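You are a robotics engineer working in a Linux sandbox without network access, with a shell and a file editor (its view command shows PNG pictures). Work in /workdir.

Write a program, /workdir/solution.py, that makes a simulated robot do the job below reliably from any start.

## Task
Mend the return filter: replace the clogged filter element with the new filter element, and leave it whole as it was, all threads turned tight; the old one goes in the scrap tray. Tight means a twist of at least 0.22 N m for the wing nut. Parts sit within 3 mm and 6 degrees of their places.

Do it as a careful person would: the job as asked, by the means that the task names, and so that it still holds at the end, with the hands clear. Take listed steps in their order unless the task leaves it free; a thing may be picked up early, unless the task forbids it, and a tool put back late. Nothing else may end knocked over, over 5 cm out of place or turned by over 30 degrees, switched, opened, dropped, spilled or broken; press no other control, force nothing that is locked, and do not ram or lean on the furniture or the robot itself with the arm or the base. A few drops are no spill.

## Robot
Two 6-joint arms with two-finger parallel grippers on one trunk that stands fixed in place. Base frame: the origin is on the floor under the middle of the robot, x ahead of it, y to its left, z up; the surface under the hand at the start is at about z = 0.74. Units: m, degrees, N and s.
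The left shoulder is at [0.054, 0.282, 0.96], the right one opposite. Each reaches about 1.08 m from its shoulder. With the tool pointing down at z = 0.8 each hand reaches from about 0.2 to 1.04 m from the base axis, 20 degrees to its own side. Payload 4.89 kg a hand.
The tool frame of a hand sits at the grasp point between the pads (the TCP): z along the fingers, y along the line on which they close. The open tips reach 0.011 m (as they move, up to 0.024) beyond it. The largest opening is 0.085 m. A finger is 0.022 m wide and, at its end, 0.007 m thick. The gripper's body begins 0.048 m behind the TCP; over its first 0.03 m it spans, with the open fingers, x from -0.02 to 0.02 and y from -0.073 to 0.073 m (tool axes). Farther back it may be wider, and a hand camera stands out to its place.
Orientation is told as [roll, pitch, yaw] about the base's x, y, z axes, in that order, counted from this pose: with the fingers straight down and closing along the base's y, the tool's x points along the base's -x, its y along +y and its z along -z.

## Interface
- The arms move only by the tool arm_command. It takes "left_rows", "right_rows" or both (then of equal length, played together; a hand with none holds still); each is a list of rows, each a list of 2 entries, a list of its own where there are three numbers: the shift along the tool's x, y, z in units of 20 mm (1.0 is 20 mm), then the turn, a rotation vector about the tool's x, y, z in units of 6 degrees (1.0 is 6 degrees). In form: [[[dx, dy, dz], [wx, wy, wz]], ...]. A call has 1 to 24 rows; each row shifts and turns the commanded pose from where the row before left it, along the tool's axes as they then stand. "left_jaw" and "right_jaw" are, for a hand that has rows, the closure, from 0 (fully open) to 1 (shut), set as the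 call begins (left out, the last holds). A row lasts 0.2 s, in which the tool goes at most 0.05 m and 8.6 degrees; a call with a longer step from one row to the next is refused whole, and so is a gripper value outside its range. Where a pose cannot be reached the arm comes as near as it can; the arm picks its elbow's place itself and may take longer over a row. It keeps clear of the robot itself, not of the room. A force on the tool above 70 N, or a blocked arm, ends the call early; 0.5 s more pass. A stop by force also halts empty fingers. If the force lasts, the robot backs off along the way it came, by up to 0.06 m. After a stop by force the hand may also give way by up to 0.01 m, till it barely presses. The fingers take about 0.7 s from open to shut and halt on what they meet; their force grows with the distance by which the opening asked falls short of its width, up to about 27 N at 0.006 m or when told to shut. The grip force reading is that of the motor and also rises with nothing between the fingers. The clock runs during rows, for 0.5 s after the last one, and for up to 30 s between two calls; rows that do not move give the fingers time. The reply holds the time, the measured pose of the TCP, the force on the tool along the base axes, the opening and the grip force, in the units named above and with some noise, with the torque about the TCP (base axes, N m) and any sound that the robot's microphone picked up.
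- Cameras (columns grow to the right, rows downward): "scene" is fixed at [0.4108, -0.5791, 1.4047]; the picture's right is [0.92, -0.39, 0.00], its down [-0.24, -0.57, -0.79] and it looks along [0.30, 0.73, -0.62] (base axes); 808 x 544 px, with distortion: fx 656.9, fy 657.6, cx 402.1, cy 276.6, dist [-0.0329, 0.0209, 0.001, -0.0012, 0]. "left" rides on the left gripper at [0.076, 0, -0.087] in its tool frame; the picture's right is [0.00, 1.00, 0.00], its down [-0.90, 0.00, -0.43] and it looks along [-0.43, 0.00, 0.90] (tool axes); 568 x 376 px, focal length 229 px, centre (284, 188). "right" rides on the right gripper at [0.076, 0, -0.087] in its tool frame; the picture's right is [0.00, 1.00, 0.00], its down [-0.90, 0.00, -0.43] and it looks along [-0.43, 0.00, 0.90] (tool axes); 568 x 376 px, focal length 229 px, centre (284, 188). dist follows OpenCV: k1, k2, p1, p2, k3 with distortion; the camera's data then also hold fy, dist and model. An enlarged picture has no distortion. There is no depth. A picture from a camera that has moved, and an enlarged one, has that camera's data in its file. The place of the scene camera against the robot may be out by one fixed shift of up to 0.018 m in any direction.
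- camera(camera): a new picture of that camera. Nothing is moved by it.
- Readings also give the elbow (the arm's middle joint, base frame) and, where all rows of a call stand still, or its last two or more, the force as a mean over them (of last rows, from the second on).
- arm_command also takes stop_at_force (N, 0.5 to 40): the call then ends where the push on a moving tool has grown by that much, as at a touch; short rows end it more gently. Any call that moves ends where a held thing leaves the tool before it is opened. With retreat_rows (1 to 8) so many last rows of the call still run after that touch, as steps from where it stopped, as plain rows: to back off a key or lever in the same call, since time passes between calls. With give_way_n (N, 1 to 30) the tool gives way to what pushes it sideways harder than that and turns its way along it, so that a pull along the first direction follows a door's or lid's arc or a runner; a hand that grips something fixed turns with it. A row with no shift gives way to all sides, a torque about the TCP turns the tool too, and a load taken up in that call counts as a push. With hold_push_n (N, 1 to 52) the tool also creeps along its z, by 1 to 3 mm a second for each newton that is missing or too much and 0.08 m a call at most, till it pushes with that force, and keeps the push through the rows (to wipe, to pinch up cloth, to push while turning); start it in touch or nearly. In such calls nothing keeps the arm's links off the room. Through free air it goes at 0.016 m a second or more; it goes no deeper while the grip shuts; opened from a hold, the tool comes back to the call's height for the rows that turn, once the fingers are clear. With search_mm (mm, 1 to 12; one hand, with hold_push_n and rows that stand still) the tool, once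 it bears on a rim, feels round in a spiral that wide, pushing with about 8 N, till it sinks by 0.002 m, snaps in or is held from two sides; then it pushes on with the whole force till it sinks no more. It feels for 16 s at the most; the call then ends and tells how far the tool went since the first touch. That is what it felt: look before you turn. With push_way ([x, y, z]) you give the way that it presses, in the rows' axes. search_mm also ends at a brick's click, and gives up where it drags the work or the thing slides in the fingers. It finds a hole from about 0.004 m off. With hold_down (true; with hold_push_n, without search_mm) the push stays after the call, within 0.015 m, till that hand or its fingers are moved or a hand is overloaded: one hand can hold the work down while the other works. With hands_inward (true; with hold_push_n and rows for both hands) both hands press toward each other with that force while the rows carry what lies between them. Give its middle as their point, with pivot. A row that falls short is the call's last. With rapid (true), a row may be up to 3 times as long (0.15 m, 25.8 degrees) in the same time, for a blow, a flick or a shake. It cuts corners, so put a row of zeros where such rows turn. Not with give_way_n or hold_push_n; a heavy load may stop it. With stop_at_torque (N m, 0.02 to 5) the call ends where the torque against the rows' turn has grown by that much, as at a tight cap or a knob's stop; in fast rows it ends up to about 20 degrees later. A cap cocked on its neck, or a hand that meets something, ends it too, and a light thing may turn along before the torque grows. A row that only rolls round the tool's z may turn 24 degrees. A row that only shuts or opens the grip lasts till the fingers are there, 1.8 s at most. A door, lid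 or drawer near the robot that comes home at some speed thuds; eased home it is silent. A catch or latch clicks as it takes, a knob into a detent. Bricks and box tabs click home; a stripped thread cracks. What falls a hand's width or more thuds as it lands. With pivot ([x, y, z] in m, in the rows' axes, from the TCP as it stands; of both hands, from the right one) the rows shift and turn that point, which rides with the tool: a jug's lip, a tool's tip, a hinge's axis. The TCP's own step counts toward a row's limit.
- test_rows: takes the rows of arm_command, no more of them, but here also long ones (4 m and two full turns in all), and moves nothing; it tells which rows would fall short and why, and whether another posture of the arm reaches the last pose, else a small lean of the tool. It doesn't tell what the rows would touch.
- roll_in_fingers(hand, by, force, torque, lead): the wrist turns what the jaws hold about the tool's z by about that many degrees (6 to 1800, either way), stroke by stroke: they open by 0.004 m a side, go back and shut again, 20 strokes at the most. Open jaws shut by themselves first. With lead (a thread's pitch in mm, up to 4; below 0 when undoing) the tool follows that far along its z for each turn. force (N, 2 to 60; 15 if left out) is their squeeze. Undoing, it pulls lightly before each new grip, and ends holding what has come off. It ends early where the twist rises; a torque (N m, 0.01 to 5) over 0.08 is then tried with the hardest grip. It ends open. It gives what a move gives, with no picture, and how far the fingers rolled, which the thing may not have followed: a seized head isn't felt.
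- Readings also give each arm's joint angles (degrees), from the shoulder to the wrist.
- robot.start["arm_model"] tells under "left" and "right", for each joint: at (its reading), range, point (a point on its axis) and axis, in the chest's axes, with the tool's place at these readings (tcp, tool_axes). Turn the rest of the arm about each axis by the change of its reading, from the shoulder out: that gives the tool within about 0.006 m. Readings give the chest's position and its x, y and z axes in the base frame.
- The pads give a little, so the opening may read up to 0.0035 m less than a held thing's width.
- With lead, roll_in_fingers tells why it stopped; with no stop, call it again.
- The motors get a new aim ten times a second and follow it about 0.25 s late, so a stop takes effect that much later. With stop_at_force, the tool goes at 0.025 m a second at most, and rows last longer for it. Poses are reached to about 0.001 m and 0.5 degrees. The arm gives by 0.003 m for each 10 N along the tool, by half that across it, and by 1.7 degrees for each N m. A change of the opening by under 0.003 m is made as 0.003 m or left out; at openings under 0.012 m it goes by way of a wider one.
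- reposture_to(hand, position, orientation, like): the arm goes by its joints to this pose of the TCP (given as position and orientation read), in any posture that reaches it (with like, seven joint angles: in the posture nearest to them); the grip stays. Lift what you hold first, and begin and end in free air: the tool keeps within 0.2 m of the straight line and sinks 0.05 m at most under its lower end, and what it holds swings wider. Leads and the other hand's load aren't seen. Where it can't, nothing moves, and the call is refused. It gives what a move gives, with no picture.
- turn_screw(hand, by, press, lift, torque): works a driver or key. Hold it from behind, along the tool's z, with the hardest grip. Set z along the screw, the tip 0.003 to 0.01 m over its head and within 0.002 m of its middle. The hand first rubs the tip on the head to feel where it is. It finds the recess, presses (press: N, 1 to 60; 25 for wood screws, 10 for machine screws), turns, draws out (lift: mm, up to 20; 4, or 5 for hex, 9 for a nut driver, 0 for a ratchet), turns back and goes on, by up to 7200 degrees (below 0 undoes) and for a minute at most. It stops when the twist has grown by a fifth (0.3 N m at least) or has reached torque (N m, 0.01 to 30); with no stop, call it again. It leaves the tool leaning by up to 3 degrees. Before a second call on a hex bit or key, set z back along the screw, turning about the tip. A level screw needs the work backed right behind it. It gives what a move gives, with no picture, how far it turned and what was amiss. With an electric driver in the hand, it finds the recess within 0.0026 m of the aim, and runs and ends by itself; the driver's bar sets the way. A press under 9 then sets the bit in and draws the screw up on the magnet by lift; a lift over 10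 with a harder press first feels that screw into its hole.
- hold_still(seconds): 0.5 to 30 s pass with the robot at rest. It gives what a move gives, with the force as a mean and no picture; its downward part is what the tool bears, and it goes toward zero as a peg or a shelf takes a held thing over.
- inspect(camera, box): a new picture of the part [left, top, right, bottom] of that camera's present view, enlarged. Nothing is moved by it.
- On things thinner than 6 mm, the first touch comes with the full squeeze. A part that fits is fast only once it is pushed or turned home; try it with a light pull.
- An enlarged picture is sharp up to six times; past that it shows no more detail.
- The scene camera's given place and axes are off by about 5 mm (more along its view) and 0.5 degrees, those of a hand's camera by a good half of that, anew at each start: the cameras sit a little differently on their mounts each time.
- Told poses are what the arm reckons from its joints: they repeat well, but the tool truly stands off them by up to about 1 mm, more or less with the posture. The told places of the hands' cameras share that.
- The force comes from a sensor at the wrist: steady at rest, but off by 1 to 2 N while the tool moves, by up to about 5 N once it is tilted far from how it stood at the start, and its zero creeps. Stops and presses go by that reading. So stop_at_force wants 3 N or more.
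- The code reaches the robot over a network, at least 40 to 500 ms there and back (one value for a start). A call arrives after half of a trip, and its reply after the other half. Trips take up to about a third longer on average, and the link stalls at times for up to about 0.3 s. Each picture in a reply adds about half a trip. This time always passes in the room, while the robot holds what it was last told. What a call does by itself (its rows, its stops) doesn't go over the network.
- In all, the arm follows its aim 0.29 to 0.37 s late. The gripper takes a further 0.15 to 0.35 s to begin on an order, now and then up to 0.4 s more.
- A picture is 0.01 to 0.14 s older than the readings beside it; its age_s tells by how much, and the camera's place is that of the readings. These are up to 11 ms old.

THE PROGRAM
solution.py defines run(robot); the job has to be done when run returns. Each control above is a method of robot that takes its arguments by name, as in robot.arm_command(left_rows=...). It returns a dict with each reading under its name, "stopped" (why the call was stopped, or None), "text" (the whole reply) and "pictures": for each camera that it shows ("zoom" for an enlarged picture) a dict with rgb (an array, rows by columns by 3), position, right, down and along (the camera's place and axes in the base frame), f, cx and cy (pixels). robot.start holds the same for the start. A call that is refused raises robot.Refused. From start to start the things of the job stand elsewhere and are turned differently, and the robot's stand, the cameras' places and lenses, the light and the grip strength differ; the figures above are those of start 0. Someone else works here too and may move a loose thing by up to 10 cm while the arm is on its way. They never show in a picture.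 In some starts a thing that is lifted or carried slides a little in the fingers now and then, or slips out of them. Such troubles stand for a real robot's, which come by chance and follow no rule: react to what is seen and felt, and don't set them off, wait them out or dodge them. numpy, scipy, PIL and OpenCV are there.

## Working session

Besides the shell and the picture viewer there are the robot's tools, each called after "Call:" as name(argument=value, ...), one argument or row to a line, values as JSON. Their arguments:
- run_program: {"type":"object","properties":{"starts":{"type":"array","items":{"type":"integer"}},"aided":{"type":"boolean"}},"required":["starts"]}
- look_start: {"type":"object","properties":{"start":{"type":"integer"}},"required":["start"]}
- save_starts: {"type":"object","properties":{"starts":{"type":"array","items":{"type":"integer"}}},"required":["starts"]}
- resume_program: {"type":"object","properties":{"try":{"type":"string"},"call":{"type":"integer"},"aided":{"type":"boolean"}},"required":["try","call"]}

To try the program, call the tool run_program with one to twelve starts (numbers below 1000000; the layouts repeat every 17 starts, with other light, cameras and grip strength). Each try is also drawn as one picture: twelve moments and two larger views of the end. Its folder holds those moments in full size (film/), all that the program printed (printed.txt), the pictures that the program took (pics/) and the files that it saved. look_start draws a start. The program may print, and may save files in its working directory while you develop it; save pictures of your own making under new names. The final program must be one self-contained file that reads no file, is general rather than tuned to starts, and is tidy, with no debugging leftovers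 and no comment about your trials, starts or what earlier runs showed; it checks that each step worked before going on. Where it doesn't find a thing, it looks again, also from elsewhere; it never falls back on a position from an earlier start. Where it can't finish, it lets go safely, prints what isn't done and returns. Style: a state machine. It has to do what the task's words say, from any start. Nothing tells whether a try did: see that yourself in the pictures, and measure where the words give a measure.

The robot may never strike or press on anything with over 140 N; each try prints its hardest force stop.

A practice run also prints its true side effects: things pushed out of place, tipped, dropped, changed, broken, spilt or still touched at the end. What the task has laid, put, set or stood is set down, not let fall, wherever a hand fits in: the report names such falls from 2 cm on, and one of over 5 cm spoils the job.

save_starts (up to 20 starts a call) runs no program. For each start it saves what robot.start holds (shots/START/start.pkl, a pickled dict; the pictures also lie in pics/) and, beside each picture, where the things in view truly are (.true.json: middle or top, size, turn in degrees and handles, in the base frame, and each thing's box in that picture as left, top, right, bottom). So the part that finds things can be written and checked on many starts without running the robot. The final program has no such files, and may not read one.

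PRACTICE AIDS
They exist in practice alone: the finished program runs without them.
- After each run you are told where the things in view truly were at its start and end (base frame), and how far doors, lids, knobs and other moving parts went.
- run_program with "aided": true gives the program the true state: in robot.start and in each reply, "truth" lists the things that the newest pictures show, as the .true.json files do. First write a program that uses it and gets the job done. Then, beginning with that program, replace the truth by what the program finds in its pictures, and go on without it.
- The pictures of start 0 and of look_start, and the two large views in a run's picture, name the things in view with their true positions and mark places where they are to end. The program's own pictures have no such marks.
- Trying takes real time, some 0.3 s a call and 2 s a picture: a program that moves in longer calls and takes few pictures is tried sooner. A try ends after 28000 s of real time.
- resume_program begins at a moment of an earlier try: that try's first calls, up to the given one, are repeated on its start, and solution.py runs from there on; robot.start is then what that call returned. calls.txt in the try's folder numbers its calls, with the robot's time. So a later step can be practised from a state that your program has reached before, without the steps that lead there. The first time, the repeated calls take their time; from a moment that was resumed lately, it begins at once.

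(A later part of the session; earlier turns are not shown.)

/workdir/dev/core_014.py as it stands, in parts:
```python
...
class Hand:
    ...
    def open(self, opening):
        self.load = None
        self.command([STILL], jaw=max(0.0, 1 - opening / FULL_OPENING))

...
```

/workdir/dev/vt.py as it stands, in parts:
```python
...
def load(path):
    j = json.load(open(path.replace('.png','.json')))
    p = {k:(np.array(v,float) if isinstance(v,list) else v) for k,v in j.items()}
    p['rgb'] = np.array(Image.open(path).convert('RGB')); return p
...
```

```bash
cd /workdir && n=$(grep -n "no longer" runs/019_start9/log.txt | head -1 | cut -d: -f1); sed -n "$((n-3)),\$p" runs/019_start9/log.txt | grep -E "POSE|odd|>>|!!|FIT| t=" | cut -c1-170 | head -60
```

```text
386 t=647 l n3 d=[-0.   0.  98.9] w=[0. 0. 0.] p=[0.7864, 0.2861, 0.829] o=[0.0, -0.1, 0.0] F=[0.2, -0.4, 0.5] Tz=0.01 op=0.0653 g=0.0  hardest press of base, trunk or ar
      FIT ELEM z87 score=0.04 c=[0.786  0.2856 0.784 ] dg=[-0.62 -0.91  0.  ] T [0.842, 0.327, 0.762] [0.74, 0.784] tilt 0
!! SETBACK pick the new filter element is no longer where it was
>> recover
388 t=650 l n0 d=0 w=0 econds=2.00 p=[0.7864, 0.2861, 0.829] o=[0.0, -0.1, 0.0] F=[0.2, 0.1, 0.5] Tz=0.01 op=0.0653 g=0.1  hardest press of base, trunk or arm so far: 80 
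389 t=652 l n1 d=[0 0 0] w=[0 0 0] ft_jaw=0.06 p=[0.7864, 0.2861, 0.829] o=[0.0, -0.1, 0.0] F=[0.1, -0.1, 0.4] Tz=0.02 op=0.0805 g=0.2  hardest press of base, trunk or ar
390 t=653 l n3 d=[  0.   0. -99.] w=[0. 0. 0.] p=[0.7863, 0.2865, 0.928] o=[0.0, -0.1, 0.0] F=[0.2, -0.5, -0.5] Tz=0.01 op=0.0805 g=0.0  hardest press of base, trunk or a
>> search
391 t=656 l n10 d=[ 286.4  133.7 -122. ] w=[0. 0. 0.] p=[0.5004, 0.4209, 1.049] o=[-0.1, -0.3, 0.0] F=[0.4, -0.2, 0.1] Tz=0.02 op=0.0805 g=0.0  hardest press of base, tru
>> look_round right new filter element
392 t=657 r n1 d=[0. 0. 6.] w=[0. 0. 0.] p=[0.5007, -0.4203, 1.0454] o=[0.0, 0.0, 0.1] F=[-0.2, 0.4, -0.1] Tz=0.02 op=0.0645 g=0.0  hardest press of base, trunk or arm so
393 t=663 r n23 d=[-210.2  557.1    0.1] w=[0. 0. 0.] p=[0.7111, 0.1368, 1.0448] o=[0.0, 0.0, 0.1] F=[-0.1, -0.1, -0.4] Tz=0.02 op=0.0645 g=0.0  hardest press of base, tr
      odd_places [[0.837, 0.333]]
      POSE element z88 span=0.05 score=0.73 m=[0.8432 0.3287 0.762 ] ax=[0. 0. 1.] 0.6s T e=[1 2 0] tilt 0 yaw -30.0
396 t=665 r n1 d=[ 0.4 -0.4 -0.2] w=[0. 0. 0.] p=[0.7105, 0.136, 1.0443] o=[0.0, 0.1, 0.1] F=[-0.1, -0.1, -0.3] Tz=0.02 op=0.0645 g=0.0  hardest press of base, trunk or a
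397 t=668 r n9 d=[-17.  -20.3  -0.2] w=[0. 0. 0.] p=[0.7275, 0.1157, 1.0446] o=[0.0, 0.1, 0.1] F=[-0.2, 0.1, 0.0] Tz=0.0 op=0.0645 g=0.1  hardest press of base, trunk or 
      POSE element z89 span=0.012 score=0.75 m=[0.8418 0.3288 0.762 ] ax=[0. 0. 1.] 0.4s T e=[0 2 0] tilt 0 yaw -30.0
399 t=672 r n12 d=[34.1 28.2 -0.3] w=[ 0.  0. 90.] p=[0.7013, 0.1467, 1.045] o=[-0.2, -0.1, -89.9] F=[-0.3, 0.3, 0.1] Tz=0.01 op=0.0645 g=0.0  hardest press of base, trun
400 t=674 r n4 d=[  0.   0. 117.] w=[0. 0. 0.] p=[0.7017, 0.1462, 0.9285] o=[-0.2, -0.2, -89.8] F=[0.0, 0.1, 0.7] Tz=0.03 op=0.0645 g=0.0  hardest press of base, trunk or
      POSE element z90 span=0.0036666666666666666 score=0.00 m=[0.8412 0.3286 0.7623] ax=[0. 1. 0.] 0.4s T e=[-1  2  0] tilt 0 yaw -30.0
>> look_round right new filter element
402 t=676 r n4 d=[   0.     0.  -116.7] w=[0. 0. 0.] p=[0.7019, 0.147, 1.0446] o=[-0.1, -0.1, -89.8] F=[-0.1, -0.5, -0.1] Tz=0.03 op=0.0645 g=0.1  hardest press of base, 
403 t=679 r n12 d=[-185.   -20.1   -0.2] w=[  0.   0. -90.] p=[0.8218, -0.0303, 1.0455] o=[0.0, 0.0, 0.3] F=[-0.5, 0.0, 0.2] Tz=-0.01 op=0.0645 g=0.1  hardest press of ba
      odd_places [[0.849, 0.357]]
      POSE element z91 span=0.05 score=0.65 m=[0.8417 0.3291 0.762 ] ax=[0. 0. 1.] 0.9s T e=[0 2 0] tilt 0 yaw -30.0
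406 t=682 r n1 d=[0.  0.  0.4] w=[0. 0. 0.] p=[0.822, -0.03, 1.0444] o=[0.0, 0.1, 0.2] F=[-0.7, 0.0, 0.2] Tz=0.02 op=0.0645 g=0.0  hardest press of base, trunk or arm so 
407 t=685 r n11 d=[ 94.7 146.7  -0.2] w=[0. 0. 0.] p=[0.7272, 0.1164, 1.0444] o=[0.0, 0.1, 0.2] F=[-0.1, -0.1, 0.1] Tz=0.02 op=0.0645 g=0.0  hardest press of base, trunk 
      POSE element z92 span=0.012 score=0.76 m=[0.8418 0.3285 0.762 ] ax=[0. 0. 1.] 0.3s T e=[0 1 0] tilt 0 yaw -30.0
409 t=689 r n12 d=[33.6 27.8 -0.6] w=[ 0.  0. 90.] p=[0.7018, 0.1469, 1.0443] o=[-0.2, -0.1, -90.1] F=[-0.2, 0.2, -0.2] Tz=0.01 op=0.0645 g=0.0  hardest press of base, tr
410 t=691 r n4 d=[  0.   0. 117.] w=[0. 0. 0.] p=[0.7015, 0.1467, 0.9284] o=[-0.1, -0.1, -90.0] F=[-0.3, -0.3, 0.3] Tz=0.02 op=0.0645 g=0.1  hardest press of base, trunk 
      POSE element z93 span=0.0036666666666666666 score=0.00 m=[0.8412 0.3269 0.7623] ax=[-0.42  0.91  0.  ] 0.4s T e=[-1  0  0] tilt 0 yaw -30.0
>> look_round right new filter element
412 t=693 r n4 d=[   0.    0. -117.] w=[0. 0. 0.] p=[0.7019, 0.1468, 1.0457] o=[0.0, 0.0, -90.0] F=[-0.5, 0.4, -0.3] Tz=0.0 op=0.0645 g=0.1  hardest press of base, trunk 
413 t=696 r n12 d=[ 80.8 -14.    0.4] w=[  0.   0. -90.] p=[0.6398, 0.2099, 1.0448] o=[-0.1, -0.2, 0.1] F=[0.2, -0.3, -0.3] Tz=0.01 op=0.0645 g=0.1  hardest press of base
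      odd_places []
      POSE element z94 span=0.05 score=0.22 m=[0.584  0.2849 0.7623] ax=[-0.71  0.71  0.  ] 0.7s T e=[-258  -42    0] tilt 0 yaw -30.0
      POSE element z95 span=0.05 score=0.11 m=[0.6887 0.2951 0.7623] ax=[0.94 0.34 0.  ] 0.8s T e=[-153  -32    0] tilt 0 yaw -30.0
      POSE element z96 span=0.05 score=0.13 m=[0.6241 0.3729 0.7623] ax=[-0.82  0.57  0.  ] 0.7s T e=[-218   46    0] tilt 0 yaw -30.0
      POSE element z97 span=0.05 score=0.17 m=[0.561  0.3155 0.7623] ax=[-0.64  0.77  0.  ] 0.8s T e=[-281  -11    0] tilt 0 yaw -30.0
      POSE element z98 span=0.05 score=0.22 m=[0.5565 0.3136 0.7623] ax=[-0.71  0.71  0.  ] 0.8s T e=[-285  -13    0] tilt 0 yaw -30.0
      POSE element z99 span=0.05 score=0.21 m=[0.6145 0.2377 0.7623] ax=[0.77 0.64 0.  ] 1.3s T e=[-227  -89    0] tilt 0 yaw -30.0
      POSE element z100 span=0.05 score=0.18 m=[0.6471 0.2604 0.7623] ax=[0.77 0.64 0.  ] 1.5s T e=[-195  -67    0] tilt 0 yaw -30.0
>> look_round right new filter element
422 t=707 r n1 d=[ 0.   0.  -0.1] w=[0. 0. 0.] p=[0.6399, 0.2098, 1.0448] o=[-0.1, -0.2, 0.0] F=[0.0, -0.4, -0.2] Tz=0.02 op=0.0645 g=0.1  hardest press of base, trunk or
423 t=710 r n12 d=[-70.4 -72.9  -0.1] w=[0. 0. 0.] p=[0.7101, 0.1364, 1.045] o=[-0.1, -0.1, 0.0] F=[-0.4, -0.1, -0.3] Tz=0.01 op=0.0645 g=0.1  hardest press of base, trun
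      odd_places [[0.837, 0.336]]
      POSE element z101 span=0.05 score=0.73 m=[0.843  0.3289 0.762 ] ax=[0. 0. 1.] 0.8s T e=[1 2 0] tilt 0 yaw -30.0
426 t=713 r n1 d=[0. 0. 0.] w=[0. 0. 0.] p=[0.7102, 0.1363, 1.0452] o=[-0.1, -0.2, 0.0] F=[-0.2, 0.2, 0.2] Tz=0.01 op=0.0645 g=0.0  hardest press of base, trunk or arm so
427 t=715 r n9 d=[-17.4 -20.3   0.1] w=[0. 0. 0.] p=[0.728, 0.1164, 1.0453] o=[-0.1, -0.2, 0.0] F=[-0.2, 0.2, -0.1] Tz=0.03 op=0.0645 g=0.2  hardest press of base, trunk 
      POSE element z102 span=0.012 score=0.75 m=[0.842  0.3284 0.762 ] ax=[0. 0. 1.] 0.4s T e=[0 1 0] tilt 0 yaw -30.0
429 t=719 r n12 d=[34.6 27.6  0.3] w=[ 0.  0. 90.] p=[0.7022, 0.1464, 1.0454] o=[-0.1, -0.1, -90.1] F=[-0.8, -0.4, -0.1] Tz=0.01 op=0.0645 g=0.0  hardest press of base, t
430 t=721 r n4 d=[  0.   0. 117.] w=[0. 0. 0.] p=[0.7017, 0.1465, 0.9286] o=[-0.1, -0.1, -90.1] F=[-0.3, 0.1, 0.2] Tz=0.0 op=0.0645 g=0.2  hardest press of base, trunk or
      POSE element z103 span=0.0036666666666666666 score=0.00 m=[0.8442 0.3292 0.7623] ax=[0.94 0.34 0.  ] 0.4s T e=[2 2 0] tilt 0 yaw -30.0
>> look_round right new filter element
432 t=723 r n4 d=[   0.     0.  -116.5] w=[0. 0. 0.] p=[0.702, 0.1465, 1.0452] o=[0.1, 0.0, -90.1] F=[0.0, -0.2, -0.2] Tz=0.01 op=0.0645 g=0.0  hardest press of base, tru
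433 t=727 r n12 d=[-153.9  -12.     0.1] w=[  0.   0. -90.] p=[0.8052, 0.003, 1.0449] o=[0.2, 0.1, 0.2] F=[0.2, 0.4, -0.3] Tz=0.02 op=0.0645 g=0.0  hardest press of base,
      odd_places [[0.852, 0.356]]
      POSE element z104 span=0.05 score=0.65 m=[0.8414 0.3286 0.762 ] ax=[0. 0. 1.] 0.8s T e=[-1  2  0] tilt 0 yaw -30.0
436 t=729 r n1 d=[ 0.5 -0.3 -0.1] w=[0. 0. 0.] p=[0.8041, 0.0022, 1.0445] o=[0.2, 0.2, 0.1] F=[-0.6, 0.1, 0.0] Tz=0.01 op=0.0645 g=0.0  hardest press of base, trunk or ar
437 t=732 r n10 d=[ 77.3 114.1  -0.2] w=[0. 0. 0.] p=[0.7259, 0.1168, 1.045] o=[0.2, 0.1, 0.1] F=[-0.1, 0.2, 0.1] Tz=0.01 op=0.0645 g=0.1  hardest press of base, trunk or
```

```bash
cd /workdir && n=$(grep -n "DROP filter hous" runs/019_start15/log.txt | head -1 | cut -d: -f1); sed -n "$n,\$p" runs/019_start15/log.txt | grep -E "POSE|>>|!!|FIT H" | cut -c1-170 | head -60; echo; n=$(grep -n "DROP seal" runs/019_start7/log.txt | head -1 | cut -d: -f1); sed -n "$n,\$p" runs/019_start7/log.txt | grep -E "POSE.*0025|!!|_force|ft_jaw=1" | cut -c1-170 | head -40
```

```text
!! DROP filter housing [0.8845 0.0878 0.8204]
!! SETBACK carry the filter housing slipped out
>> recover
>> search
>> look_round left filter housing
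      POSE housing z33 span=0.05 score=0.33 m=[1.0247 0.0305 0.7694] ax=[-0. -1.  0.] 3.9s T e=[140 -59 -51] tilt 0 yaw -89.0
      POSE housing z34 span=0.05 score=0.74 m=[0.8846 0.0879 0.8215] ax=[0. 0. 1.] 5.6s T e=[ 0 -1  2] tilt 0 yaw -89.0
      POSE housing z35 span=0.05 score=0.27 m=[0.983  0.0927 0.7694] ax=[-0.97 -0.26  0.  ] 5.3s T e=[ 98   4 -51] tilt 0 yaw -89.0
      POSE housing z36 span=0.05 score=0.25 m=[0.93   0.1336 0.8905] ax=[0. 0. 1.] 4.1s T e=[45 45 71] tilt 0 yaw -89.0
      POSE housing z37 span=0.05 score=0.25 m=[0.8721 0.1801 0.7694] ax=[-1.  0.  0.] 3.7s T e=[-13  91 -51] tilt 0 yaw -89.0
      POSE housing z38 span=0.05 score=0.22 m=[0.7991 0.072  0.7694] ax=[-0. -1.  0.] 3.0s T e=[-86 -17 -51] tilt 0 yaw -89.0
      POSE housing z39 span=0.05 score=0.25 m=[ 0.8563 -0.0128  0.8995] ax=[0. 0. 1.] 3.9s T e=[ -29 -102   80] tilt 0 yaw -89.0
      POSE housing z40 span=0.05 score=0.27 m=[ 0.947  -0.0244  0.7694] ax=[-0. -1.  0.] 5.1s T e=[  62 -113  -51] tilt 0 yaw -89.0
      POSE housing z41 span=0.012 score=0.75 m=[0.8838 0.0884 0.8215] ax=[0. 0. 1.] 2.9s T e=[-1 -1  2] tilt 0 yaw -89.0
      POSE housing z42 span=0.007083333333333334 score=0.69 m=[0.8843 0.0882 0.8215] ax=[0. 0. 1.] 5.5s T e=[-1 -1  2] tilt 0 yaw -89.0
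>> strip
>> choose_spot left filter housing
      FIT HOUSING z44 score=0.92 c=[0.8845 0.0883 0.863 ] dg=[-0.64 -0.24  0.  ] T [0.885, 0.089, 0.82] [0.778, 0.863] tilt 0
>> grasp left filter housing
      FIT HOUSING z45 score=0.78 c=[0.8846 0.0885 0.863 ] dg=[0.11 0.22 0.  ] T [0.885, 0.089, 0.82] [0.778, 0.863] tilt 0
>> set_down left
>> carry left
>> strip
>> choose_spot left element spring
>> grasp left element spring
>> set_down left
>> carry left
>> strip
>> choose_spot left magnet ring
>> grasp left magnet ring
>> set_down left
>> carry left
>> strip
>> choose_spot left bypass disc
>> grasp left bypass disc
>> set_down left
>> carry left
>> strip
>> grasp left clogged filter element
>> scrap
>> choose_spot left clogged filter element right
>> set_down left
>> carry left
!! DROP clogged filter element [0.8846 0.0877 0.8632]
!! SETBACK carry the clogged filter element slipped out
>> recover
>> search
>> look_round left clogged filter element
      POSE element z58 span=0.05 score=0.22 m=[0.9919 0.0964 0.7623] ax=[0.09 1.   0.  ] 1.3s T e=[107   6 -45] tilt 0 yaw -85.0
      POSE element z59 span=0.05 score=0.62 m=[0.8853 0.0884 0.807 ] ax=[0. 0. 1.] 2.8s T e=[ 0 -2  0] tilt 0 yaw -85.0
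      POSE element z60 span=0.05 score=0.25 m=[0.9933 0.0974 0.7623] ax=[0.17 0.98 0.  ] 1.0s T e=[108   7 -45] tilt 0 yaw -85.0
      POSE element z61 span=0.05 score=0.17 m=[0.89   0.1707 0.7623] ax=[0. 1. 0.] 0.9s T e=[  5  81 -45] tilt 0 yaw -85.0
      POSE element z62 span=0.05 score=0.23 m=[0.8454 0.155  0.7623] ax=[1.   0.09 0.  ] 0.8s T e=[-40  65 -45] tilt 0 yaw -85.0
      POSE element z63 span=0.05 score=0.21 m=[0.8058 0.1221 0.7623] ax=[1. 0. 0.] 1.2s T e=[-79  32 -45] tilt 0 yaw -85.0
      POSE element z64 span=0.05 score=0.17 m=[0.8182 0.0006 0.7623] ax=[1.   0.09 0.  ] 1.6s T e=[-67 -89 -45] tilt 0 yaw -85.0
      POSE element z65 span=0.05 score=0.13 m=[ 0.9566 -0.0125  0.7623] ax=[-1.    0.09  0.  ] 1.2s T e=[  72 -102  -45] tilt 0 yaw -85.0
      POSE element z66 span=0.012 score=0.64 m=[0.8853 0.0885 0.807 ] ax=[0. 0. 1.] 0.8s T e=[ 0 -2  0] tilt 0 yaw -85.0
      POSE element z67 span=0.0036666666666666666 score=0.69 m=[0.8855 0.0885 0.807 ] ax=[0. 0. 1.] 1.4s T e=[ 0 -2  0] tilt 0 yaw -85.0
>> strip
>> grasp left clogged filter element

!! DROP sealing collar [0.7085 0.1403 0.8371]
143 t=254 l n1 d=[0 0 0] w=[0 0 0] ft_jaw=1.00 p=[0.6699, 0.14, 0.8035] o=[0.0, 0.1, 0.0] F=[-0.5, 0.2, 0.5] Tz=0.01 op=0.0 g=26.2  
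!! SETBACK carry the sealing collar slipped out
      POSE  collar z35 span=0.0025 score=0.71 m=[0.7113 0.141  0.7435] ax=[0. 0. 1.] 0.1s T e=[ 0 -1  0] tilt 0 yaw -89.0
166 t=290 l n24 d=[ 0.   0.  71.7] w=[0. 0. 0.] _force=4.00 p=[0.7119, 0.141, 0.843] o=[0.0, 0.0, 0.0] F=[0.0, 0.8, 0.4] Tz=0.01 op=0.0429 g=0.0  
167 t=295 l n24 d=[ 0.   0.  71.7] w=[0. 0. 0.] _force=4.00 p=[0.7118, 0.1407, 0.7793] o=[0.0, -0.1, -0.1] F=[0.1, 0.7, 1.8] Tz=0.01 op=0.0429 g=0.2 STOP stopped in row 2
168 t=297 l n5 d=[ 0.   0.  13.6] w=[0. 0. 0.] _force=4.00 p=[0.7116, 0.1409, 0.7794] o=[0.0, -0.1, -0.1] F=[0.5, 0.0, 0.9] Tz=0.0 op=0.0429 g=0.0 STOP stopped in row 3 (
170 t=300 l n1 d=[0 0 0] w=[0 0 0] ft_jaw=1.00 p=[0.7118, 0.1409, 0.7824] o=[0.0, 0.0, 0.0] F=[0.0, 0.6, 0.3] Tz=-0.01 op=0.0 g=27.5  
!! SETBACK grope the fingers didn't close on the sealing collar
      POSE  collar z45 span=0.0025 score=0.71 m=[0.7114 0.1412 0.7435] ax=[0. 0. 1.] 0.1s T e=[ 0 -1  0] tilt 0 yaw -89.0
194 t=341 l n24 d=[ 0.   0.  71.8] w=[0. 0. 0.] _force=4.00 p=[0.7116, 0.1416, 0.8432] o=[-0.1, 0.0, -45.0] F=[0.4, 0.7, 1.1] Tz=0.0 op=0.0433 g=0.1  
195 t=347 l n24 d=[ 0.   0.  71.8] w=[0. 0. 0.] _force=4.00 p=[0.7114, 0.1413, 0.7714] o=[-0.1, 0.0, -45.0] F=[0.1, 0.6, 0.6] Tz=0.01 op=0.0433 g=0.0  
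196 t=348 l n2 d=[0. 0. 6.] w=[0. 0. 0.] _force=4.00 p=[0.7112, 0.1414, 0.7705] o=[-0.1, 0.0, -45.0] F=[-0.1, 0.6, 0.8] Tz=0.01 op=0.0433 g=0.2 STOP stopped in row 2 (lef
198 t=351 l n1 d=[0 0 0] w=[0 0 0] ft_jaw=1.00 p=[0.7111, 0.1413, 0.7735] o=[-0.1, 0.0, -45.0] F=[-0.2, 0.3, 0.4] Tz=0.0 op=0.0 g=22.6  
!! SETBACK grope the fingers didn't close on the sealing collar
      POSE  collar z55 span=0.0025 score=0.71 m=[0.7111 0.1409 0.7435] ax=[0. 0. 1.] 0.1s T e=[ 0 -1  0] tilt 0 yaw -89.0
222 t=393 l n24 d=[ 0.   0.  71.9] w=[0. 0. 0.] _force=4.00 p=[0.7107, 0.1411, 0.8433] o=[0.3, 0.0, 74.5] F=[0.3, 0.7, 0.6] Tz=0.02 op=0.0429 g=0.0  
223 t=394 l n24 d=[ 0.   0.  71.9] w=[0. 0. 0.] _force=4.00 p=[0.7109, 0.1412, 0.842] o=[0.3, 0.0, 74.5] F=[0.2, 0.5, 1.4] Tz=0.02 op=0.0429 g=0.1 STOP stopped in row 3 (
224 t=396 l n24 d=[ 0.   0.  70.4] w=[0. 0. 0.] _force=4.00 p=[0.7109, 0.1411, 0.8419] o=[0.2, 0.0, 74.5] F=[-1.4, 0.3, 1.3] Tz=0.0 op=0.0429 g=0.1 STOP stopped in row 3 
226 t=399 l n1 d=[0 0 0] w=[0 0 0] ft_jaw=1.00 p=[0.7111, 0.1412, 0.8444] o=[0.3, 0.0, 74.5] F=[0.2, 0.7, 0.2] Tz=0.01 op=0.0 g=18.5  
!! SETBACK grope the fingers didn't close on the sealing collar
      POSE  collar z65 span=0.0025 score=0.71 m=[0.7115 0.1411 0.7435] ax=[0. 0. 1.] 0.1s T e=[ 0 -1  0] tilt 0 yaw -89.0
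250 t=441 l n24 d=[ 0.   0.  71.8] w=[0. 0. 0.] _force=4.00 p=[0.7112, 0.1409, 0.8432] o=[-0.3, 0.1, 14.8] F=[1.0, 0.0, 0.6] Tz=0.0 op=0.0429 g=0.0  
251 t=446 l n24 d=[ 0.   0.  71.8] w=[0. 0. 0.] _force=4.00 p=[0.7114, 0.1412, 0.7795] o=[-0.4, 0.0, 14.8] F=[0.2, 0.4, 1.0] Tz=0.0 op=0.0429 g=0.1 STOP stopped in row 23
252 t=448 l n5 d=[ 0.   0.  13.8] w=[0. 0. 0.] _force=4.00 p=[0.7119, 0.1413, 0.7794] o=[-0.4, -0.1, 14.8] F=[0.4, 0.2, 1.0] Tz=0.0 op=0.0429 g=0.0 STOP stopped in row 3 
254 t=451 l n1 d=[0 0 0] w=[0 0 0] ft_jaw=1.00 p=[0.7117, 0.1405, 0.7824] o=[-0.3, 0.1, 14.8] F=[0.5, 0.4, 0.6] Tz=-0.01 op=0.0 g=27.7  
!! SETBACK grope the fingers didn't close on the sealing collar
      POSE  collar z75 span=0.0025 score=0.70 m=[0.7116 0.1409 0.7435] ax=[0. 0. 1.] 0.1s T e=[ 1 -1  0] tilt 0 yaw -89.0
278 t=492 l n24 d=[ 0.   0.  71.8] w=[0. 0. 0.] _force=4.00 p=[0.7118, 0.1404, 0.8433] o=[-0.3, -0.1, -60.0] F=[0.7, 0.4, 1.2] Tz=0.0 op=0.0429 g=0.0  
279 t=493 l n24 d=[ 0.   0.  71.8] w=[0. 0. 0.] _force=4.00 p=[0.7118, 0.1405, 0.8399] o=[-0.2, -0.2, -59.9] F=[-0.6, 0.6, 1.5] Tz=0.02 op=0.0429 g=0.1 STOP stopped in ro
280 t=495 l n24 d=[ 0.   0.  71.2] w=[0. 0. 0.] _force=4.00 p=[0.7119, 0.1406, 0.8399] o=[-0.2, -0.2, -59.9] F=[-0.2, 1.1, 1.5] Tz=0.03 op=0.0429 g=0.1 STOP stopped in ro
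282 t=498 l n1 d=[0 0 0] w=[0 0 0] ft_jaw=1.00 p=[0.7121, 0.1405, 0.8432] o=[-0.3, -0.1, -59.9] F=[0.5, 0.7, 0.4] Tz=-0.01 op=0.0 g=19.2  
!! SETBACK grope the fingers didn't close on the sealing collar
      POSE  collar z85 span=0.0025 score=0.70 m=[0.7113 0.1408 0.7435] ax=[0. 0. 1.] 0.1s T e=[ 0 -1  0] tilt 0 yaw -89.0
306 t=540 l n24 d=[ 0.   0.  71.8] w=[0. 0. 0.] _force=4.00 p=[0.7118, 0.1401, 0.8431] o=[-0.1, 0.1, 90.0] F=[1.2, 0.5, 0.7] Tz=0.01 op=0.0429 g=0.0  
307 t=541 l n24 d=[ 0.   0.  71.8] w=[0. 0. 0.] _force=4.00 p=[0.7117, 0.1401, 0.8424] o=[-0.2, 0.2, 90.0] F=[0.7, 0.4, 0.7] Tz=0.01 op=0.0429 g=0.1 STOP stopped in row 3
308 t=542 l n24 d=[ 0.   0.  70.8] w=[0. 0. 0.] _force=4.00 p=[0.7118, 0.1401, 0.8423] o=[-0.3, 0.1, 90.0] F=[-0.6, 0.3, 1.9] Tz=-0.01 op=0.0429 g=0.1 STOP stopped in row
310 t=546 l n1 d=[0 0 0] w=[0 0 0] ft_jaw=1.00 p=[0.712, 0.1402, 0.8455] o=[-0.1, 0.1, 90.0] F=[0.3, 0.6, 0.3] Tz=-0.02 op=0.0 g=28.2  
!! SETBACK grope the fingers didn't close on the sealing collar
      POSE  collar z95 span=0.0025 score=0.70 m=[0.7115 0.1409 0.7435] ax=[0. 0. 1.] 0.1s T e=[ 1 -1  0] tilt 0 yaw -89.0
```

```bash
cd /workdir && grep -l "hardest press" runs/01[4-9]_*/log.txt; n=$(grep -n "hardest press" runs/019_start9/log.txt | head -1 | cut -d: -f1); sed -n "$((n-32)),$((n+8))p" runs/019_start9/log.txt | cut -c1-260; grep -m1 -o "hardest press.*" runs/019_start9/calls.txt
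```

```text
runs/019_start9/log.txt
186 t=323 r n1 d=[ 0.   0.  -0.3] w=[0. 0. 0.] p=[0.8495, -0.0894, 1.0448] o=[-0.1, -0.1, 0.2] F=[-0.5, 0.4, -0.5] Tz=0.01 op=0.0788 g=0.1  
187 t=326 r n7 d=[188.1 111.8  -0.1] w=[0. 0. 0.] p=[0.662, 0.0223, 1.0454] o=[-0.2, -0.2, 0.1] F=[0.1, -0.4, -0.1] Tz=0.02 op=0.0788 g=0.0  
188 camera z44 
      odd_places [[0.588, 0.204]]
189 inspect z45 [249, 0, 563, 208]
      POSE housing z45 span=0.05 score=1.04 m=[0.5871 0.1925 0.7694] ax=[ 0.71 -0.71  0.  ] 1.8s T e=[-2  3 -1] tilt 90 yaw -135.0
190 t=329 r n1 d=[0.  0.  0.3] w=[0. 0. 0.] p=[0.6617, 0.0225, 1.0454] o=[-0.1, -0.1, 0.2] F=[0.0, -0.5, -0.3] Tz=0.0 op=0.0788 g=0.0  
191 t=332 r n5 d=[  1.  167.5   0.1] w=[0. 0. 0.] p=[0.661, 0.1891, 1.046] o=[-0.1, -0.1, 0.2] F=[-0.3, 0.0, 0.1] Tz=-0.01 op=0.0788 g=0.0  
192 inspect z46 [175, 0, 390, 142]
      POSE housing z46 span=0.012 score=1.11 m=[0.5871 0.191  0.7694] ax=[ 0.71 -0.71  0.  ] 1.2s T e=[-2  1 -1] tilt 90 yaw -135.0
193 t=336 r n6 d=[ 69.5 -19.8   0.8] w=[ 0.   0.  41.3] p=[0.5866, 0.1915, 1.0438] o=[0.0, -0.1, -41.2] F=[-0.1, -0.2, -0.3] Tz=0.02 op=0.0788 g=0.1  
194 t=338 r n4 d=[  0.   0. 117.] w=[0. 0. 0.] p=[0.587, 0.1921, 0.9276] o=[0.0, -0.1, -41.2] F=[-0.6, -0.1, 0.0] Tz=0.01 op=0.0788 g=0.1  
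195 inspect z47 [167, 70, 399, 223]
      POSE housing z47 span=0.007083333333333334 score=1.14 m=[0.5877 0.1913 0.7694] ax=[ 0.71 -0.71  0.  ] 1.2s T e=[-1  1 -1] tilt 90 yaw -135.0
>> rescue
196 t=341 r n2 d=[-0.8  0.  -0.5] w=[  0.    0.  -41.3] p=[0.5879, 0.1912, 0.9276] o=[0.1, -0.1, 0.0] F=[-0.3, 0.2, -0.6] Tz=-0.01 op=0.0788 g=0.1  
>> grope right filter housing
197 t=342 r n1 d=[0 0 0] w=[0 0 0] ht_jaw=0.07 p=[0.5878, 0.1912, 0.9278] o=[0.1, -0.1, 0.0] F=[-0.2, 0.0, -0.2] Tz=-0.01 op=0.0788 g=0.1  
198 t=344 r n6 d=[ 0.8 -3.8 -0.1] w=[   0.    0. -135.] p=[0.5913, 0.1873, 0.9278] o=[0.1, -0.2, 135.1] F=[-0.5, 0.3, -0.2] Tz=0.01 op=0.0788 g=0.0  
199 t=345 r n3 d=[-0.1 -0.1 99.8] w=[0. 0. 0.] p=[0.5911, 0.1875, 0.8278] o=[0.1, -0.2, 134.9] F=[0.0, 0.1, 0.1] Tz=0.0 op=0.0788 g=0.1  
200 t=349 r n16 d=[ 0.   0.  46.3] w=[0. 0. 0.] _force=4.00 p=[0.5911, 0.1876, 0.7818] o=[0.1, -0.2, 134.9] F=[0.0, -0.1, -0.1] Tz=0.01 op=0.0788 g=0.0  
201 t=352 r n1 d=[0 0 0] w=[0 0 0] ht_jaw=1.00 p=[0.5911, 0.1876, 0.7821] o=[0.1, -0.2, 134.9] F=[-0.3, 0.3, 0.1] Tz=0.03 op=0.0587 g=34.5  
202 t=353 r n4 d=[  0.   0. -12.] w=[0. 0. 0.] p=[0.591, 0.1873, 0.7933] o=[0.1, -0.2, 134.9] F=[-0.3, -0.2, -2.3] Tz=0.0 op=0.0587 g=34.6  
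>> tip_up right
>> choose_spot right filter housing
>> carry right
203 t=355 r n2 d=[  0.    0.  -37.9] w=[0. 0. 0.] p=[0.5911, 0.1875, 0.8313] o=[0.1, -0.2, 134.9] F=[-0.1, 0.0, -2.3] Tz=0.01 op=0.0587 g=34.8  
204 t=356 r n1 d=[-23.6  20.2  -0.1] w=[0. 0. 0.] p=[0.5604, 0.1901, 0.8318] o=[0.1, -0.2, 134.8] F=[0.3, 0.0, -1.9] Tz=0.01 op=0.0587 g=34.2  
205 t=361 r n24 d=[  0.    0.  -16.6] w=[  0.    0.  186.2] p=[0.5605, 0.1905, 0.8484] o=[0.0, 0.2, -51.1] F=[-0.2, 0.2, -2.3] Tz=-0.01 op=0.0587 g=35.1  
206 t=363 r n5 d=[ 0.   0.  -3.4] w=[ 0.   0.  38.8] p=[0.5604, 0.1905, 0.8522] o=[-0.1, 0.1, -89.9] F=[-0.4, 0.2, -2.9] Tz=-0.01 op=0.0587 g=34.6  
207 t=366 r n9 d=[0. 0. 0.] w=[ 0.  70.9  0. ] p=[0.5602, 0.1899, 0.8524] o=[0.1, 70.9, -89.8] F=[2.2, 0.3, -1.4] Tz=0.42 op=0.0587 g=34.3  
208 t=372 r n24 d=[-40.4   0.   14. ] w=[0. 0. 0.] _force=4.00 p=[0.56, 0.1908, 0.8084] o=[0.4, 70.8, -89.6] F=[2.5, 0.3, -0.9] Tz=0.47 op=0.0587 g=34.7  
209 t=374 r n24 d=[-40.4   0.   14. ] w=[0. 0. 0.] _force=4.00 p=[0.5622, 0.1905, 0.8181] o=[2.0, 70.9, -88.2] F=[2.1, 0.5, -1.1] Tz=0.4 op=0.0587 g=34.6 STOP stopped in row 7 (right hand): the arm was blocked (forearm on something outside); the com the right 
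210 t=378 r n24 d=[-40.4   0.   14. ] w=[0. 0. 0.] _force=4.00 p=[0.5641, 0.1914, 0.8186] o=[3.7, 71.0, -86.6] F=[2.8, 0.2, -1.1] Tz=0.5 op=0.0587 g=34.9 STOP stopped in row 11 (right hand): the arm was blocked (forearm on something outside); the co the right 
211 t=380 r n1 d=[0 0 0] w=[0 0 0] ht_jaw=0.07 p=[0.5643, 0.1914, 0.8189] o=[3.9, 71.1, -86.5] F=[2.5, 0.5, 0.5] Tz=0.45 op=0.0793 g=0.1  hardest press of base, trunk or arm so far: 80 N | stops so far: 2
212 t=382 r n4 d=[103.4   0.  -35.6] w=[ 0.5 -0.1  1.2] p=[0.5622, 0.1918, 0.9284] o=[0.5, 70.7, -89.7] F=[2.3, 0.3, 0.9] Tz=0.44 op=0.0793 g=0.1  hardest press of base, trunk or arm so far: 80 N | stops so far: 2
213 t=384 r n9 d=[0. 0. 0.] w=[  0. -71.  -0.] p=[0.5627, 0.1907, 0.928] o=[0.0, 0.1, -89.9] F=[-0.6, 0.2, -0.5] Tz=0.01 op=0.0793 g=0.0  hardest press of base, trunk or arm so far: 80 N | stops so far: 2
>> search
>> look_round right filter housing
214 t=386 r n4 d=[   0.     0.  -116.8] w=[0. 0. 0.] p=[0.5628, 0.191, 1.0454] o=[0.0, 0.2, -89.9] F=[-0.6, 0.0, -0.5] Tz=0.0 op=0.0793 g=0.1  hardest press of base, trunk or arm so far: 80 N | stops so far: 2
215 t=389 r n12 d=[-11.4  62.3   0.2] w=[  0.    0.  -90.1] p=[0.6301, 0.2191, 1.0451] o=[0.1, 0.1, 0.3] F=[-0.4, 0.0, -0.1] Tz=0.01 op=0.0793 g=0.2  hardest press of base, trunk or arm so far: 80 N | stops so far: 2
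```

```bash
cd /workdir && grep -E "FIT HOUSING|HOLD filter h|doesn't go over|POSE housing.*0\.007" runs/019_start15/log.txt | cut -c1-200 | head -20; n=$(grep -n "doesn't go over" runs/019_start15/log.txt | head -1 | cut -d: -f1); sed -n "$((n-26)),$((n+3))p" runs/019_start15/log.txt | cut -c1-220; echo; n=$(grep -n "DROP element" runs/019_start2/log.txt | head -1 | cut -d: -f1); sed -n "$n,\$p" runs/019_start2/log.txt | grep -E "POSE|odd|!!" | cut -c1-170 | awk '!/POSE/ || /score=0.[4-9]/' | head -40
```

```text
      FIT HOUSING z31 score=0.92 c=[0.8846 0.0883 0.863 ] dg=[-0.57 -0.41  0.  ] T [0.885, 0.089, 0.82] [0.778, 0.863] tilt 0
      FIT HOUSING z32 score=0.74 c=[0.8849 0.0882 0.863 ] dg=[ 0.25 -0.1   0.  ] T [0.885, 0.089, 0.82] [0.778, 0.863] tilt 0
      POSE housing z42 span=0.007083333333333334 score=0.69 m=[0.8843 0.0882 0.8215] ax=[0. 0. 1.] 5.5s T e=[-1 -1  2] tilt 0 yaw -89.0
      FIT HOUSING z44 score=0.92 c=[0.8845 0.0883 0.863 ] dg=[-0.64 -0.24  0.  ] T [0.885, 0.089, 0.82] [0.778, 0.863] tilt 0
      FIT HOUSING z45 score=0.78 c=[0.8846 0.0885 0.863 ] dg=[0.11 0.22 0.  ] T [0.885, 0.089, 0.82] [0.778, 0.863] tilt 0
      FIT HOUSING z100 score=0.94 c=[0.7696 0.0104 0.825 ] dg=[-0.31  0.23  0.  ] T [0.77, 0.011, 0.783] [0.74, 0.825] tilt 0
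      FIT HOUSING z101 score=0.90 c=[0.7702 0.0102 0.825 ] dg=[ 0.62 -0.18  0.  ] T [0.77, 0.011, 0.783] [0.74, 0.825] tilt 0
      FIT HOUSING z102 score=0.73 c=[0.7701 0.0102 0.825 ] dg=[-0.14  0.01  0.  ] T [0.77, 0.011, 0.783] [0.74, 0.825] tilt 0
      HOLD filter housing held=[ 0.33 -0.2  72.53] slid=-0.1 [([0.874, 0.094, 0.96], 0)] [0.8743 0.0932 0.9181]
!! SETBACK thread the housing doesn't go over the element
      POSE housing z107 span=0.007083333333333334 score=0.78 m=[0.7693 0.0093 0.7825] ax=[0. 0. 1.] 1.2s T e=[-1 -2 -1] tilt 0 yaw -89.0
      FIT HOUSING z109 score=0.96 c=[0.7695 0.0101 0.825 ] dg=[0.18 0.72 0.  ] T [0.77, 0.011, 0.783] [0.74, 0.825] tilt 0
      FIT HOUSING z110 score=0.92 c=[0.7699 0.0099 0.825 ] dg=[ 0.41 -0.2   0.  ] T [0.77, 0.011, 0.783] [0.74, 0.825] tilt 0
      FIT HOUSING z111 score=0.65 c=[0.7701 0.0102 0.825 ] dg=[0.21 0.31 0.  ] T [0.77, 0.011, 0.783] [0.74, 0.825] tilt 0
      HOLD filter housing held=[-0.61 -0.12 72.66] slid=-0.1 [([0.874, 0.093, 0.961], 0)] [0.8744 0.0925 0.9184]
!! SETBACK thread the housing doesn't go over the element
      POSE housing z116 span=0.007083333333333334 score=0.77 m=[0.7701 0.0111 0.7825] ax=[0. 0. 1.] 1.3s T e=[-1 -1 -1] tilt 0 yaw -89.0
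      FIT HOUSING z118 score=0.94 c=[0.7706 0.0111 0.825 ] dg=[ 0.54 -0.06  0.  ] T [0.771, 0.012, 0.783] [0.74, 0.825] tilt 0
      FIT HOUSING z119 score=0.94 c=[0.7706 0.011  0.825 ] dg=[-0.01 -0.04  0.  ] T [0.771, 0.012, 0.783] [0.74, 0.825] tilt 0
      FIT HOUSING z120 score=0.85 c=[0.7706 0.0109 0.825 ] dg=[ 0.01 -0.11  0.  ] T [0.771, 0.012, 0.783] [0.74, 0.825] tilt 0
      FIT HOUSING z100 score=0.94 c=[0.7696 0.0104 0.825 ] dg=[-0.31  0.23  0.  ] T [0.77, 0.011, 0.783] [0.74, 0.825] tilt 0
457 t=707 l n3 d=[70.4  0.6 -0.2] w=[0. 0. 0.] p=[0.7693, 0.0105, 0.9279] o=[-0.1, -0.1, -0.1] F=[0.4, -0.3, -2.5] Tz=-0.03 op=0.0789 g=0.0  
458 t=708 l n2 d=[-0.1 -0.  58. ] w=[0. 0. 0.] p=[0.7697, 0.0103, 0.8704] o=[0.0, 0.0, -0.1] F=[0.7, -1.1, -2.5] Tz=0.0 op=0.0789 g=0.1  
459 inspect z101 [208, 150, 357, 248]
      FIT HOUSING z101 score=0.90 c=[0.7702 0.0102 0.825 ] dg=[ 0.62 -0.18  0.  ] T [0.77, 0.011, 0.783] [0.74, 0.825] tilt 0
>> grasp left filter housing
460 t=710 l n1 d=[-0.6 -0.1 21.9] w=[0. 0. 0.] p=[0.7702, 0.0099, 0.8483] o=[-0.1, -0.1, -0.1] F=[0.0, -0.8, -2.9] Tz=0.01 op=0.0789 g=0.0  
461 t=712 l n10 d=[-0.   0.1 36. ] w=[0. 0. 0.] _force=6.00 p=[0.7706, 0.0102, 0.8123] o=[-0.1, -0.1, -0.1] F=[0.1, -1.0, -1.9] Tz=-0.01 op=0.0789 g=0.0  
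462 t=715 l n1 d=[0 0 0] w=[0 0 0] ft_jaw=1.00 p=[0.7706, 0.0102, 0.8123] o=[-0.1, -0.1, -0.1] F=[0.2, -1.0, -2.0] Tz=-0.02 op=0.0589 g=27.9  
463 inspect z102 [190, 203, 371, 323]
      FIT HOUSING z102 score=0.73 c=[0.7701 0.0102 0.825 ] dg=[-0.14  0.01  0.  ] T [0.77, 0.011, 0.783] [0.74, 0.825] tilt 0
>> carry left
464 t=716 l n2 d=[  0.    0.  -45.2] w=[0. 0. 0.] p=[0.7703, 0.0104, 0.8576] o=[-0.1, 0.0, -0.1] F=[-0.2, -1.2, -4.1] Tz=-0.03 op=0.0589 g=27.4  
465 t=718 l n5 d=[ -82.3   56.2 -133. ] w=[0. 0. 0.] p=[0.8525, 0.0666, 0.9915] o=[-0.1, -0.1, -0.1] F=[-0.1, -1.0, -4.2] Tz=-0.02 op=0.0589 g=27.7  
466 t=720 l n2 d=[-21.8  26.8   0.7] w=[0. 0. 0.] p=[0.8743, 0.0935, 0.9899] o=[-0.1, -0.1, -0.1] F=[-0.5, -1.4, -3.9] Tz=-0.01 op=0.0589 g=27.2  
>> thread left
467 inspect z103 [161, 153, 401, 312]
      HOLD filter housing held=[ 0.33 -0.2  72.53] slid=-0.1 [([0.874, 0.094, 0.96], 0)] [0.8743 0.0932 0.9181]
468 t=721 l n1 d=[ 0.2 -0.1  0. ] w=[0. 0. 0.] p=[0.8743, 0.0933, 0.99] o=[-0.1, -0.1, -0.1] F=[-0.4, -1.7, -3.7] Tz=0.0 op=0.0589 g=27.5  
469 t=722 l n1 d=[-0.   0.  -0.5] w=[0. 0. 0.] p=[0.8743, 0.0933, 0.99] o=[-0.1, -0.1, -0.1] F=[-0.5, -1.6, -3.9] Tz=-0.01 op=0.0589 g=26.9  
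470 t=723 l n1 d=[-0.   0.  -0.5] w=[0. 0. 0.] p=[0.8747, 0.0933, 0.9906] o=[-0.1, -0.1, -0.1] F=[-0.3, -1.2, -4.0] Tz=-0.01 op=0.0589 g=27.2  
471 t=724 l n1 d=[0.4 0.  0.1] w=[0. 0. 0.] p=[0.8741, 0.0924, 0.9911] o=[-0.1, -0.1, -0.1] F=[0.3, -1.5, -4.2] Tz=-0.01 op=0.0589 g=28.1  
472 t=725 l n1 d=[-0.2  0.9  0.6] w=[0. 0. 0.] p=[0.8742, 0.094, 0.9904] o=[-0.1, -0.1, -0.1] F=[0.0, -1.3, -3.8] Tz=-0.01 op=0.0589 g=27.2  
473 t=731 l n24 d=[ 0.   0.  70.2] w=[0. 0. 0.] _force=4.00 p=[0.8746, 0.0939, 0.9209] o=[-0.1, -0.1, -0.1] F=[0.2, -1.3, -3.2] Tz=0.0 op=0.0589 g=27.3  
474 t=733 l n15 d=[ 0.   0.  43.9] w=[0. 0. 0.] _force=4.00 p=[0.8744, 0.094, 0.9174] o=[-0.1, -0.1, -0.1] F=[-0.4, -0.7, -1.9] Tz=-0.01 op=0.0589 g=27.3 STOP stopped in row 4 (left hand): the force on the tool changed b
475 t=734 l n14 d=[ 0.  0. 41.] w=[0. 0. 0.] _force=4.00 p=[0.8745, 0.0938, 0.9171] o=[-0.1, -0.1, -0.1] F=[-0.9, -1.2, -1.7] Tz=-0.01 op=0.0589 g=27.5 STOP stopped in row 3 (left hand): the force on the tool changed by 
!! SETBACK thread the housing doesn't go over the element
>> recover
476 t=737 l n0 d=0 w=0 econds=2.00 p=[0.8746, 0.0938, 0.9171] o=[-0.1, -0.1, -0.1] F=[-0.3, -1.1, -2.4] Tz=-0.02 op=0.0589 g=27.9  
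>> choose_spot left filter housing

!! DROP element spring [0.8075 0.0316 0.8942]
!! SETBACK carry the element spring slipped out
      odd_places []
      POSE  spring z50 span=0.05 score=0.40 m=[ 0.8553 -0.0185  0.749 ] ax=[0. 1. 0.] 3.5s 
      odd_places [[0.943, -0.295]]
      POSE  spring z56 span=0.05 score=0.42 m=[ 0.9328 -0.2594  0.749 ] ax=[-0.82  0.57  0.  ] 1.7s 
      POSE  spring z59 span=0.05 score=0.48 m=[0.8408 0.1408 0.749 ] ax=[-0.64  0.77  0.  ] 1.3s 
      odd_places [[0.513, 0.212], [0.513, -0.089], [0.514, -0.26]]
      POSE  spring z65 span=0.05 score=0.42 m=[ 0.5108 -0.1178  0.749 ] ax=[1. 0. 0.] 0.8s 
      POSE  spring z75 span=0.012 score=0.44 m=[ 0.5057 -0.1075  0.749 ] ax=[1. 0. 0.] 0.2s 
      odd_places [[0.733, 0.157]]
      POSE  spring z84 span=0.05 score=0.43 m=[0.808 0.163 0.749] ax=[0.94 0.34 0.  ] 0.9s 
      odd_places []
      POSE  spring z88 span=0.05 score=0.45 m=[ 0.8277 -0.1651  0.749 ] ax=[1. 0. 0.] 1.1s 
      POSE  spring z93 span=0.012 score=0.45 m=[ 0.8252 -0.1751  0.749 ] ax=[1.   0.09 0.  ] 0.3s 
      POSE  spring z94 span=0.0025 score=0.40 m=[ 0.8251 -0.1729  0.749 ] ax=[-0.98  0.17  0.  ] 0.3s 
      odd_places [[0.512, 0.222], [0.512, -0.025], [0.699, 0.159]]
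      odd_places [[0.512, 0.162], [0.513, -0.091]]
      POSE  spring z112 span=0.05 score=0.42 m=[ 0.5073 -0.3754  0.749 ] ax=[1. 0. 0.] 0.9s 
      POSE  spring z114 span=0.012 score=0.48 m=[ 0.506  -0.3642  0.749 ] ax=[1. 0. 0.] 0.2s 
      odd_places [[0.942, -0.296]]
      POSE  spring z116 span=0.05 score=0.47 m=[ 0.9317 -0.2607  0.749 ] ax=[-0.5   0.87  0.  ] 1.6s 
      POSE  spring z118 span=0.05 score=0.40 m=[1.016  0.0158 0.749 ] ax=[0.17 0.98 0.  ] 0.7s 
      POSE  spring z124 span=0.012 score=0.47 m=[ 0.9346 -0.2532  0.749 ] ax=[-0.5   0.87  0.  ] 0.4s 
      odd_places [[0.745, 0.163], [0.816, 0.196], [0.844, 0.2]]
      POSE  spring z126 span=0.05 score=0.51 m=[0.8485 0.182  0.749 ] ax=[0.82 0.57 0.  ] 1.4s 
      POSE  spring z127 span=0.05 score=0.55 m=[0.8471 0.1829 0.749 ] ax=[0.94 0.34 0.  ] 1.9s 
      odd_places []
      odd_places []
      POSE  spring z146 span=0.05 score=0.45 m=[0.8402 0.1401 0.749 ] ax=[-0.57  0.82  0.  ] 1.1s 
      POSE  spring z149 span=0.05 score=0.40 m=[ 0.736  -0.0316  0.749 ] ax=[0.64 0.77 0.  ] 1.2s 
!! SETBACK search the element spring is nowhere to be seen
```

```bash
cd /workdir && grep -n "^ *20[7-9]\b\|^ *21[01]\b" runs/019_start9/calls.txt | cut -c1-600; grep -n "HOUSING" dev/core_014.py | head -20; sed -n '/def thread/,/raise Setback(f"the {part.name} doesn/p' dev/core_014.py; grep -h -A12 ">> tip_up" runs/01[6-9]*/log.txt | grep -E "w=\[ *-?0\. +[4-7][0-9]" | cut -c1-150; python3 - <<'EOF'
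import pickle,glob,numpy as np
np.set_printoptions(precision=3,suppress=True)
s=pickle.load(open(sorted(glob.glob('/workdir/shots/*/start.pkl'))[0],'rb'))
for k,v in s['arm_model']['right'].items(): print(k,np.array(v))
EOF
```

```text
207:207 366.1 s arm_command
208:208 371.7 s arm_command
209:209 374.5 s arm_command
210:210 378.2 s arm_command
211:211 379.9 s arm_command
49:HOUSING = Part("filter housing", 0.0588, 0.085, 0.038, 0.053,
55:OVER_ELEMENT = [BYPASS, MAGNET, SPRING, HOUSING, COLLAR, NUT]
1015:        bore = STUD_TIP - hand.hold[2] - (part.face - 0.003 if part is HOUSING else 0)
1017:        if part is HOUSING:
    def thread(self, hand, seat):
        """Lower the load over the stud to its seat, trying round about where it catches."""
        part = hand.load
        end = seat - hand.hold[2]
        bore = STUD_TIP - hand.hold[2] - (part.face - 0.003 if part is HOUSING else 0)
        self.stud_fresh = False
        if part is HOUSING:
            hand.settle(at_level(self.stud - hand.hold, hand.position[2]))
            if hand.lower_to_touch(bore + 0.005, 0.003):
                raise Setback("the housing doesn't go over the element")
        for x, y in TRIES:
            aside = hand.axes @ (x, y, 0) / 1000
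            hand.settle(at_level(self.stud - hand.hold + aside, bore + 0.005))
            for level, step in ((bore - 0.007, 0.0015), (end + 0.008, 0.003), (end - 0.004, 0.0015)):
                if level < hand.position[2] and hand.lower_to_touch(level, step):
                    break
            if abs(hand.position[2] - end) < 0.0025:
                return
            hand.lift(bore + 0.005 - hand.aim[2], step=0.01)
        raise Setback(f"the {part.name} doesn't go down on the stud")
252 t=434 r n8 d=[0. 0. 0.] w=[ 0. 59. -0.] p=[0.5903, -0.0406, 0.8157] o=[0.2, 58.8, -89.7] F=[0.4, 1.9, -1.7] Tz=0.08 op=0.0179 g=32.0  
266 t=383 l n9 d=[0. 0. 0.] w=[-0. 65.  0.] p=[0.7205, 0.2102, 0.8588] o=[0.3, 65.1, 90.1] F=[-0.1, -0.4, 1.1] Tz=-0.04 op=0.0445 g=28.5  
293 t=439 l n9 d=[0. 0. 0.] w=[-0. 65.  0.] p=[0.7203, 0.2105, 0.8405] o=[-0.4, 65.2, 89.8] F=[0.4, -0.3, 1.1] Tz=-0.11 op=0.0448 g=28.3  
273 t=366 l n9 d=[0. 0. 0.] w=[-0. 65.  0.] p=[0.5896, 0.1298, 0.8383] o=[-0.3, 65.3, 90.1] F=[0.4, 1.6, 1.3] Tz=-0.05 op=0.0439 g=25.8  
383 t=570 l n9 d=[0. 0. 0.] w=[-0. 65.  0.] p=[0.4503, 0.0909, 0.8433] o=[0.7, 65.1, 90.6] F=[2.4, 0.3, 0.8] Tz=-0.32 op=0.0449 g=27.0  
263 t=349 r n9 d=[0. 0. 0.] w=[ 0. 65. -0.] p=[0.6006, -0.2099, 0.8388] o=[-0.4, 65.1, -90.4] F=[-0.8, 0.4, -0.5] Tz=-0.11 op=0.0444 g=30.5  
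375 t=564 l n9 d=[0. 0. 0.] w=[-0. 65.  0.] p=[0.5993, 0.2203, 0.8404] o=[-0.3, 65.2, 89.7] F=[1.5, -1.1, -0.6] Tz=-0.2 op=0.0444 g=38.5  
207 t=366 r n9 d=[0. 0. 0.] w=[ 0.  70.9  0. ] p=[0.5602, 0.1899, 0.8524] o=[0.1, 70.9, -89.8] F=[2.2, 0.3, -1.4] Tz=0.42 op=0.0587 g=34.3  
326 t=555 r n9 d=[0. 0. 0.] w=[ 0. 65. -0.] p=[0.6504, -0.21, 0.8406] o=[-0.2, 65.1, -90.3] F=[2.1, 0.2, -0.4] Tz=0.41 op=0.0445 g=34.1  hardest press
at [ 9.43 -0.14  0.   95.8  95.6  89.99  9.41]
range [[-170.  170.]
 [ -95.  112.]
 [   0.    0.]
 [   2.  164.]
 [ -66.  273.]
 [-170.  170.]
 [-175.  175.]]
point [[ 0.06  -0.42   0.   ]
 [ 0.037 -0.284  0.   ]
 [ 0.037 -0.284  0.   ]
 [ 0.058 -0.413  0.425]
 [ 0.443 -0.349  0.386]
 [ 0.422 -0.224  0.386]
 [ 0.52  -0.208  0.286]]
axis [[ 0.     0.     1.   ]
 [-0.164  0.987  0.   ]
 [ 0.     0.     0.   ]
 [-0.164  0.987  0.   ]
 [ 0.164 -0.987  0.   ]
 [-0.987 -0.164  0.001]
 [-0.001  0.    -1.   ]]
slides [False False False False False False False]
tcp [ 0.52  -0.208  0.144]
tool_axes [[-1.    -0.     0.001]
 [-0.     1.     0.   ]
 [-0.001  0.    -1.   ]]
```

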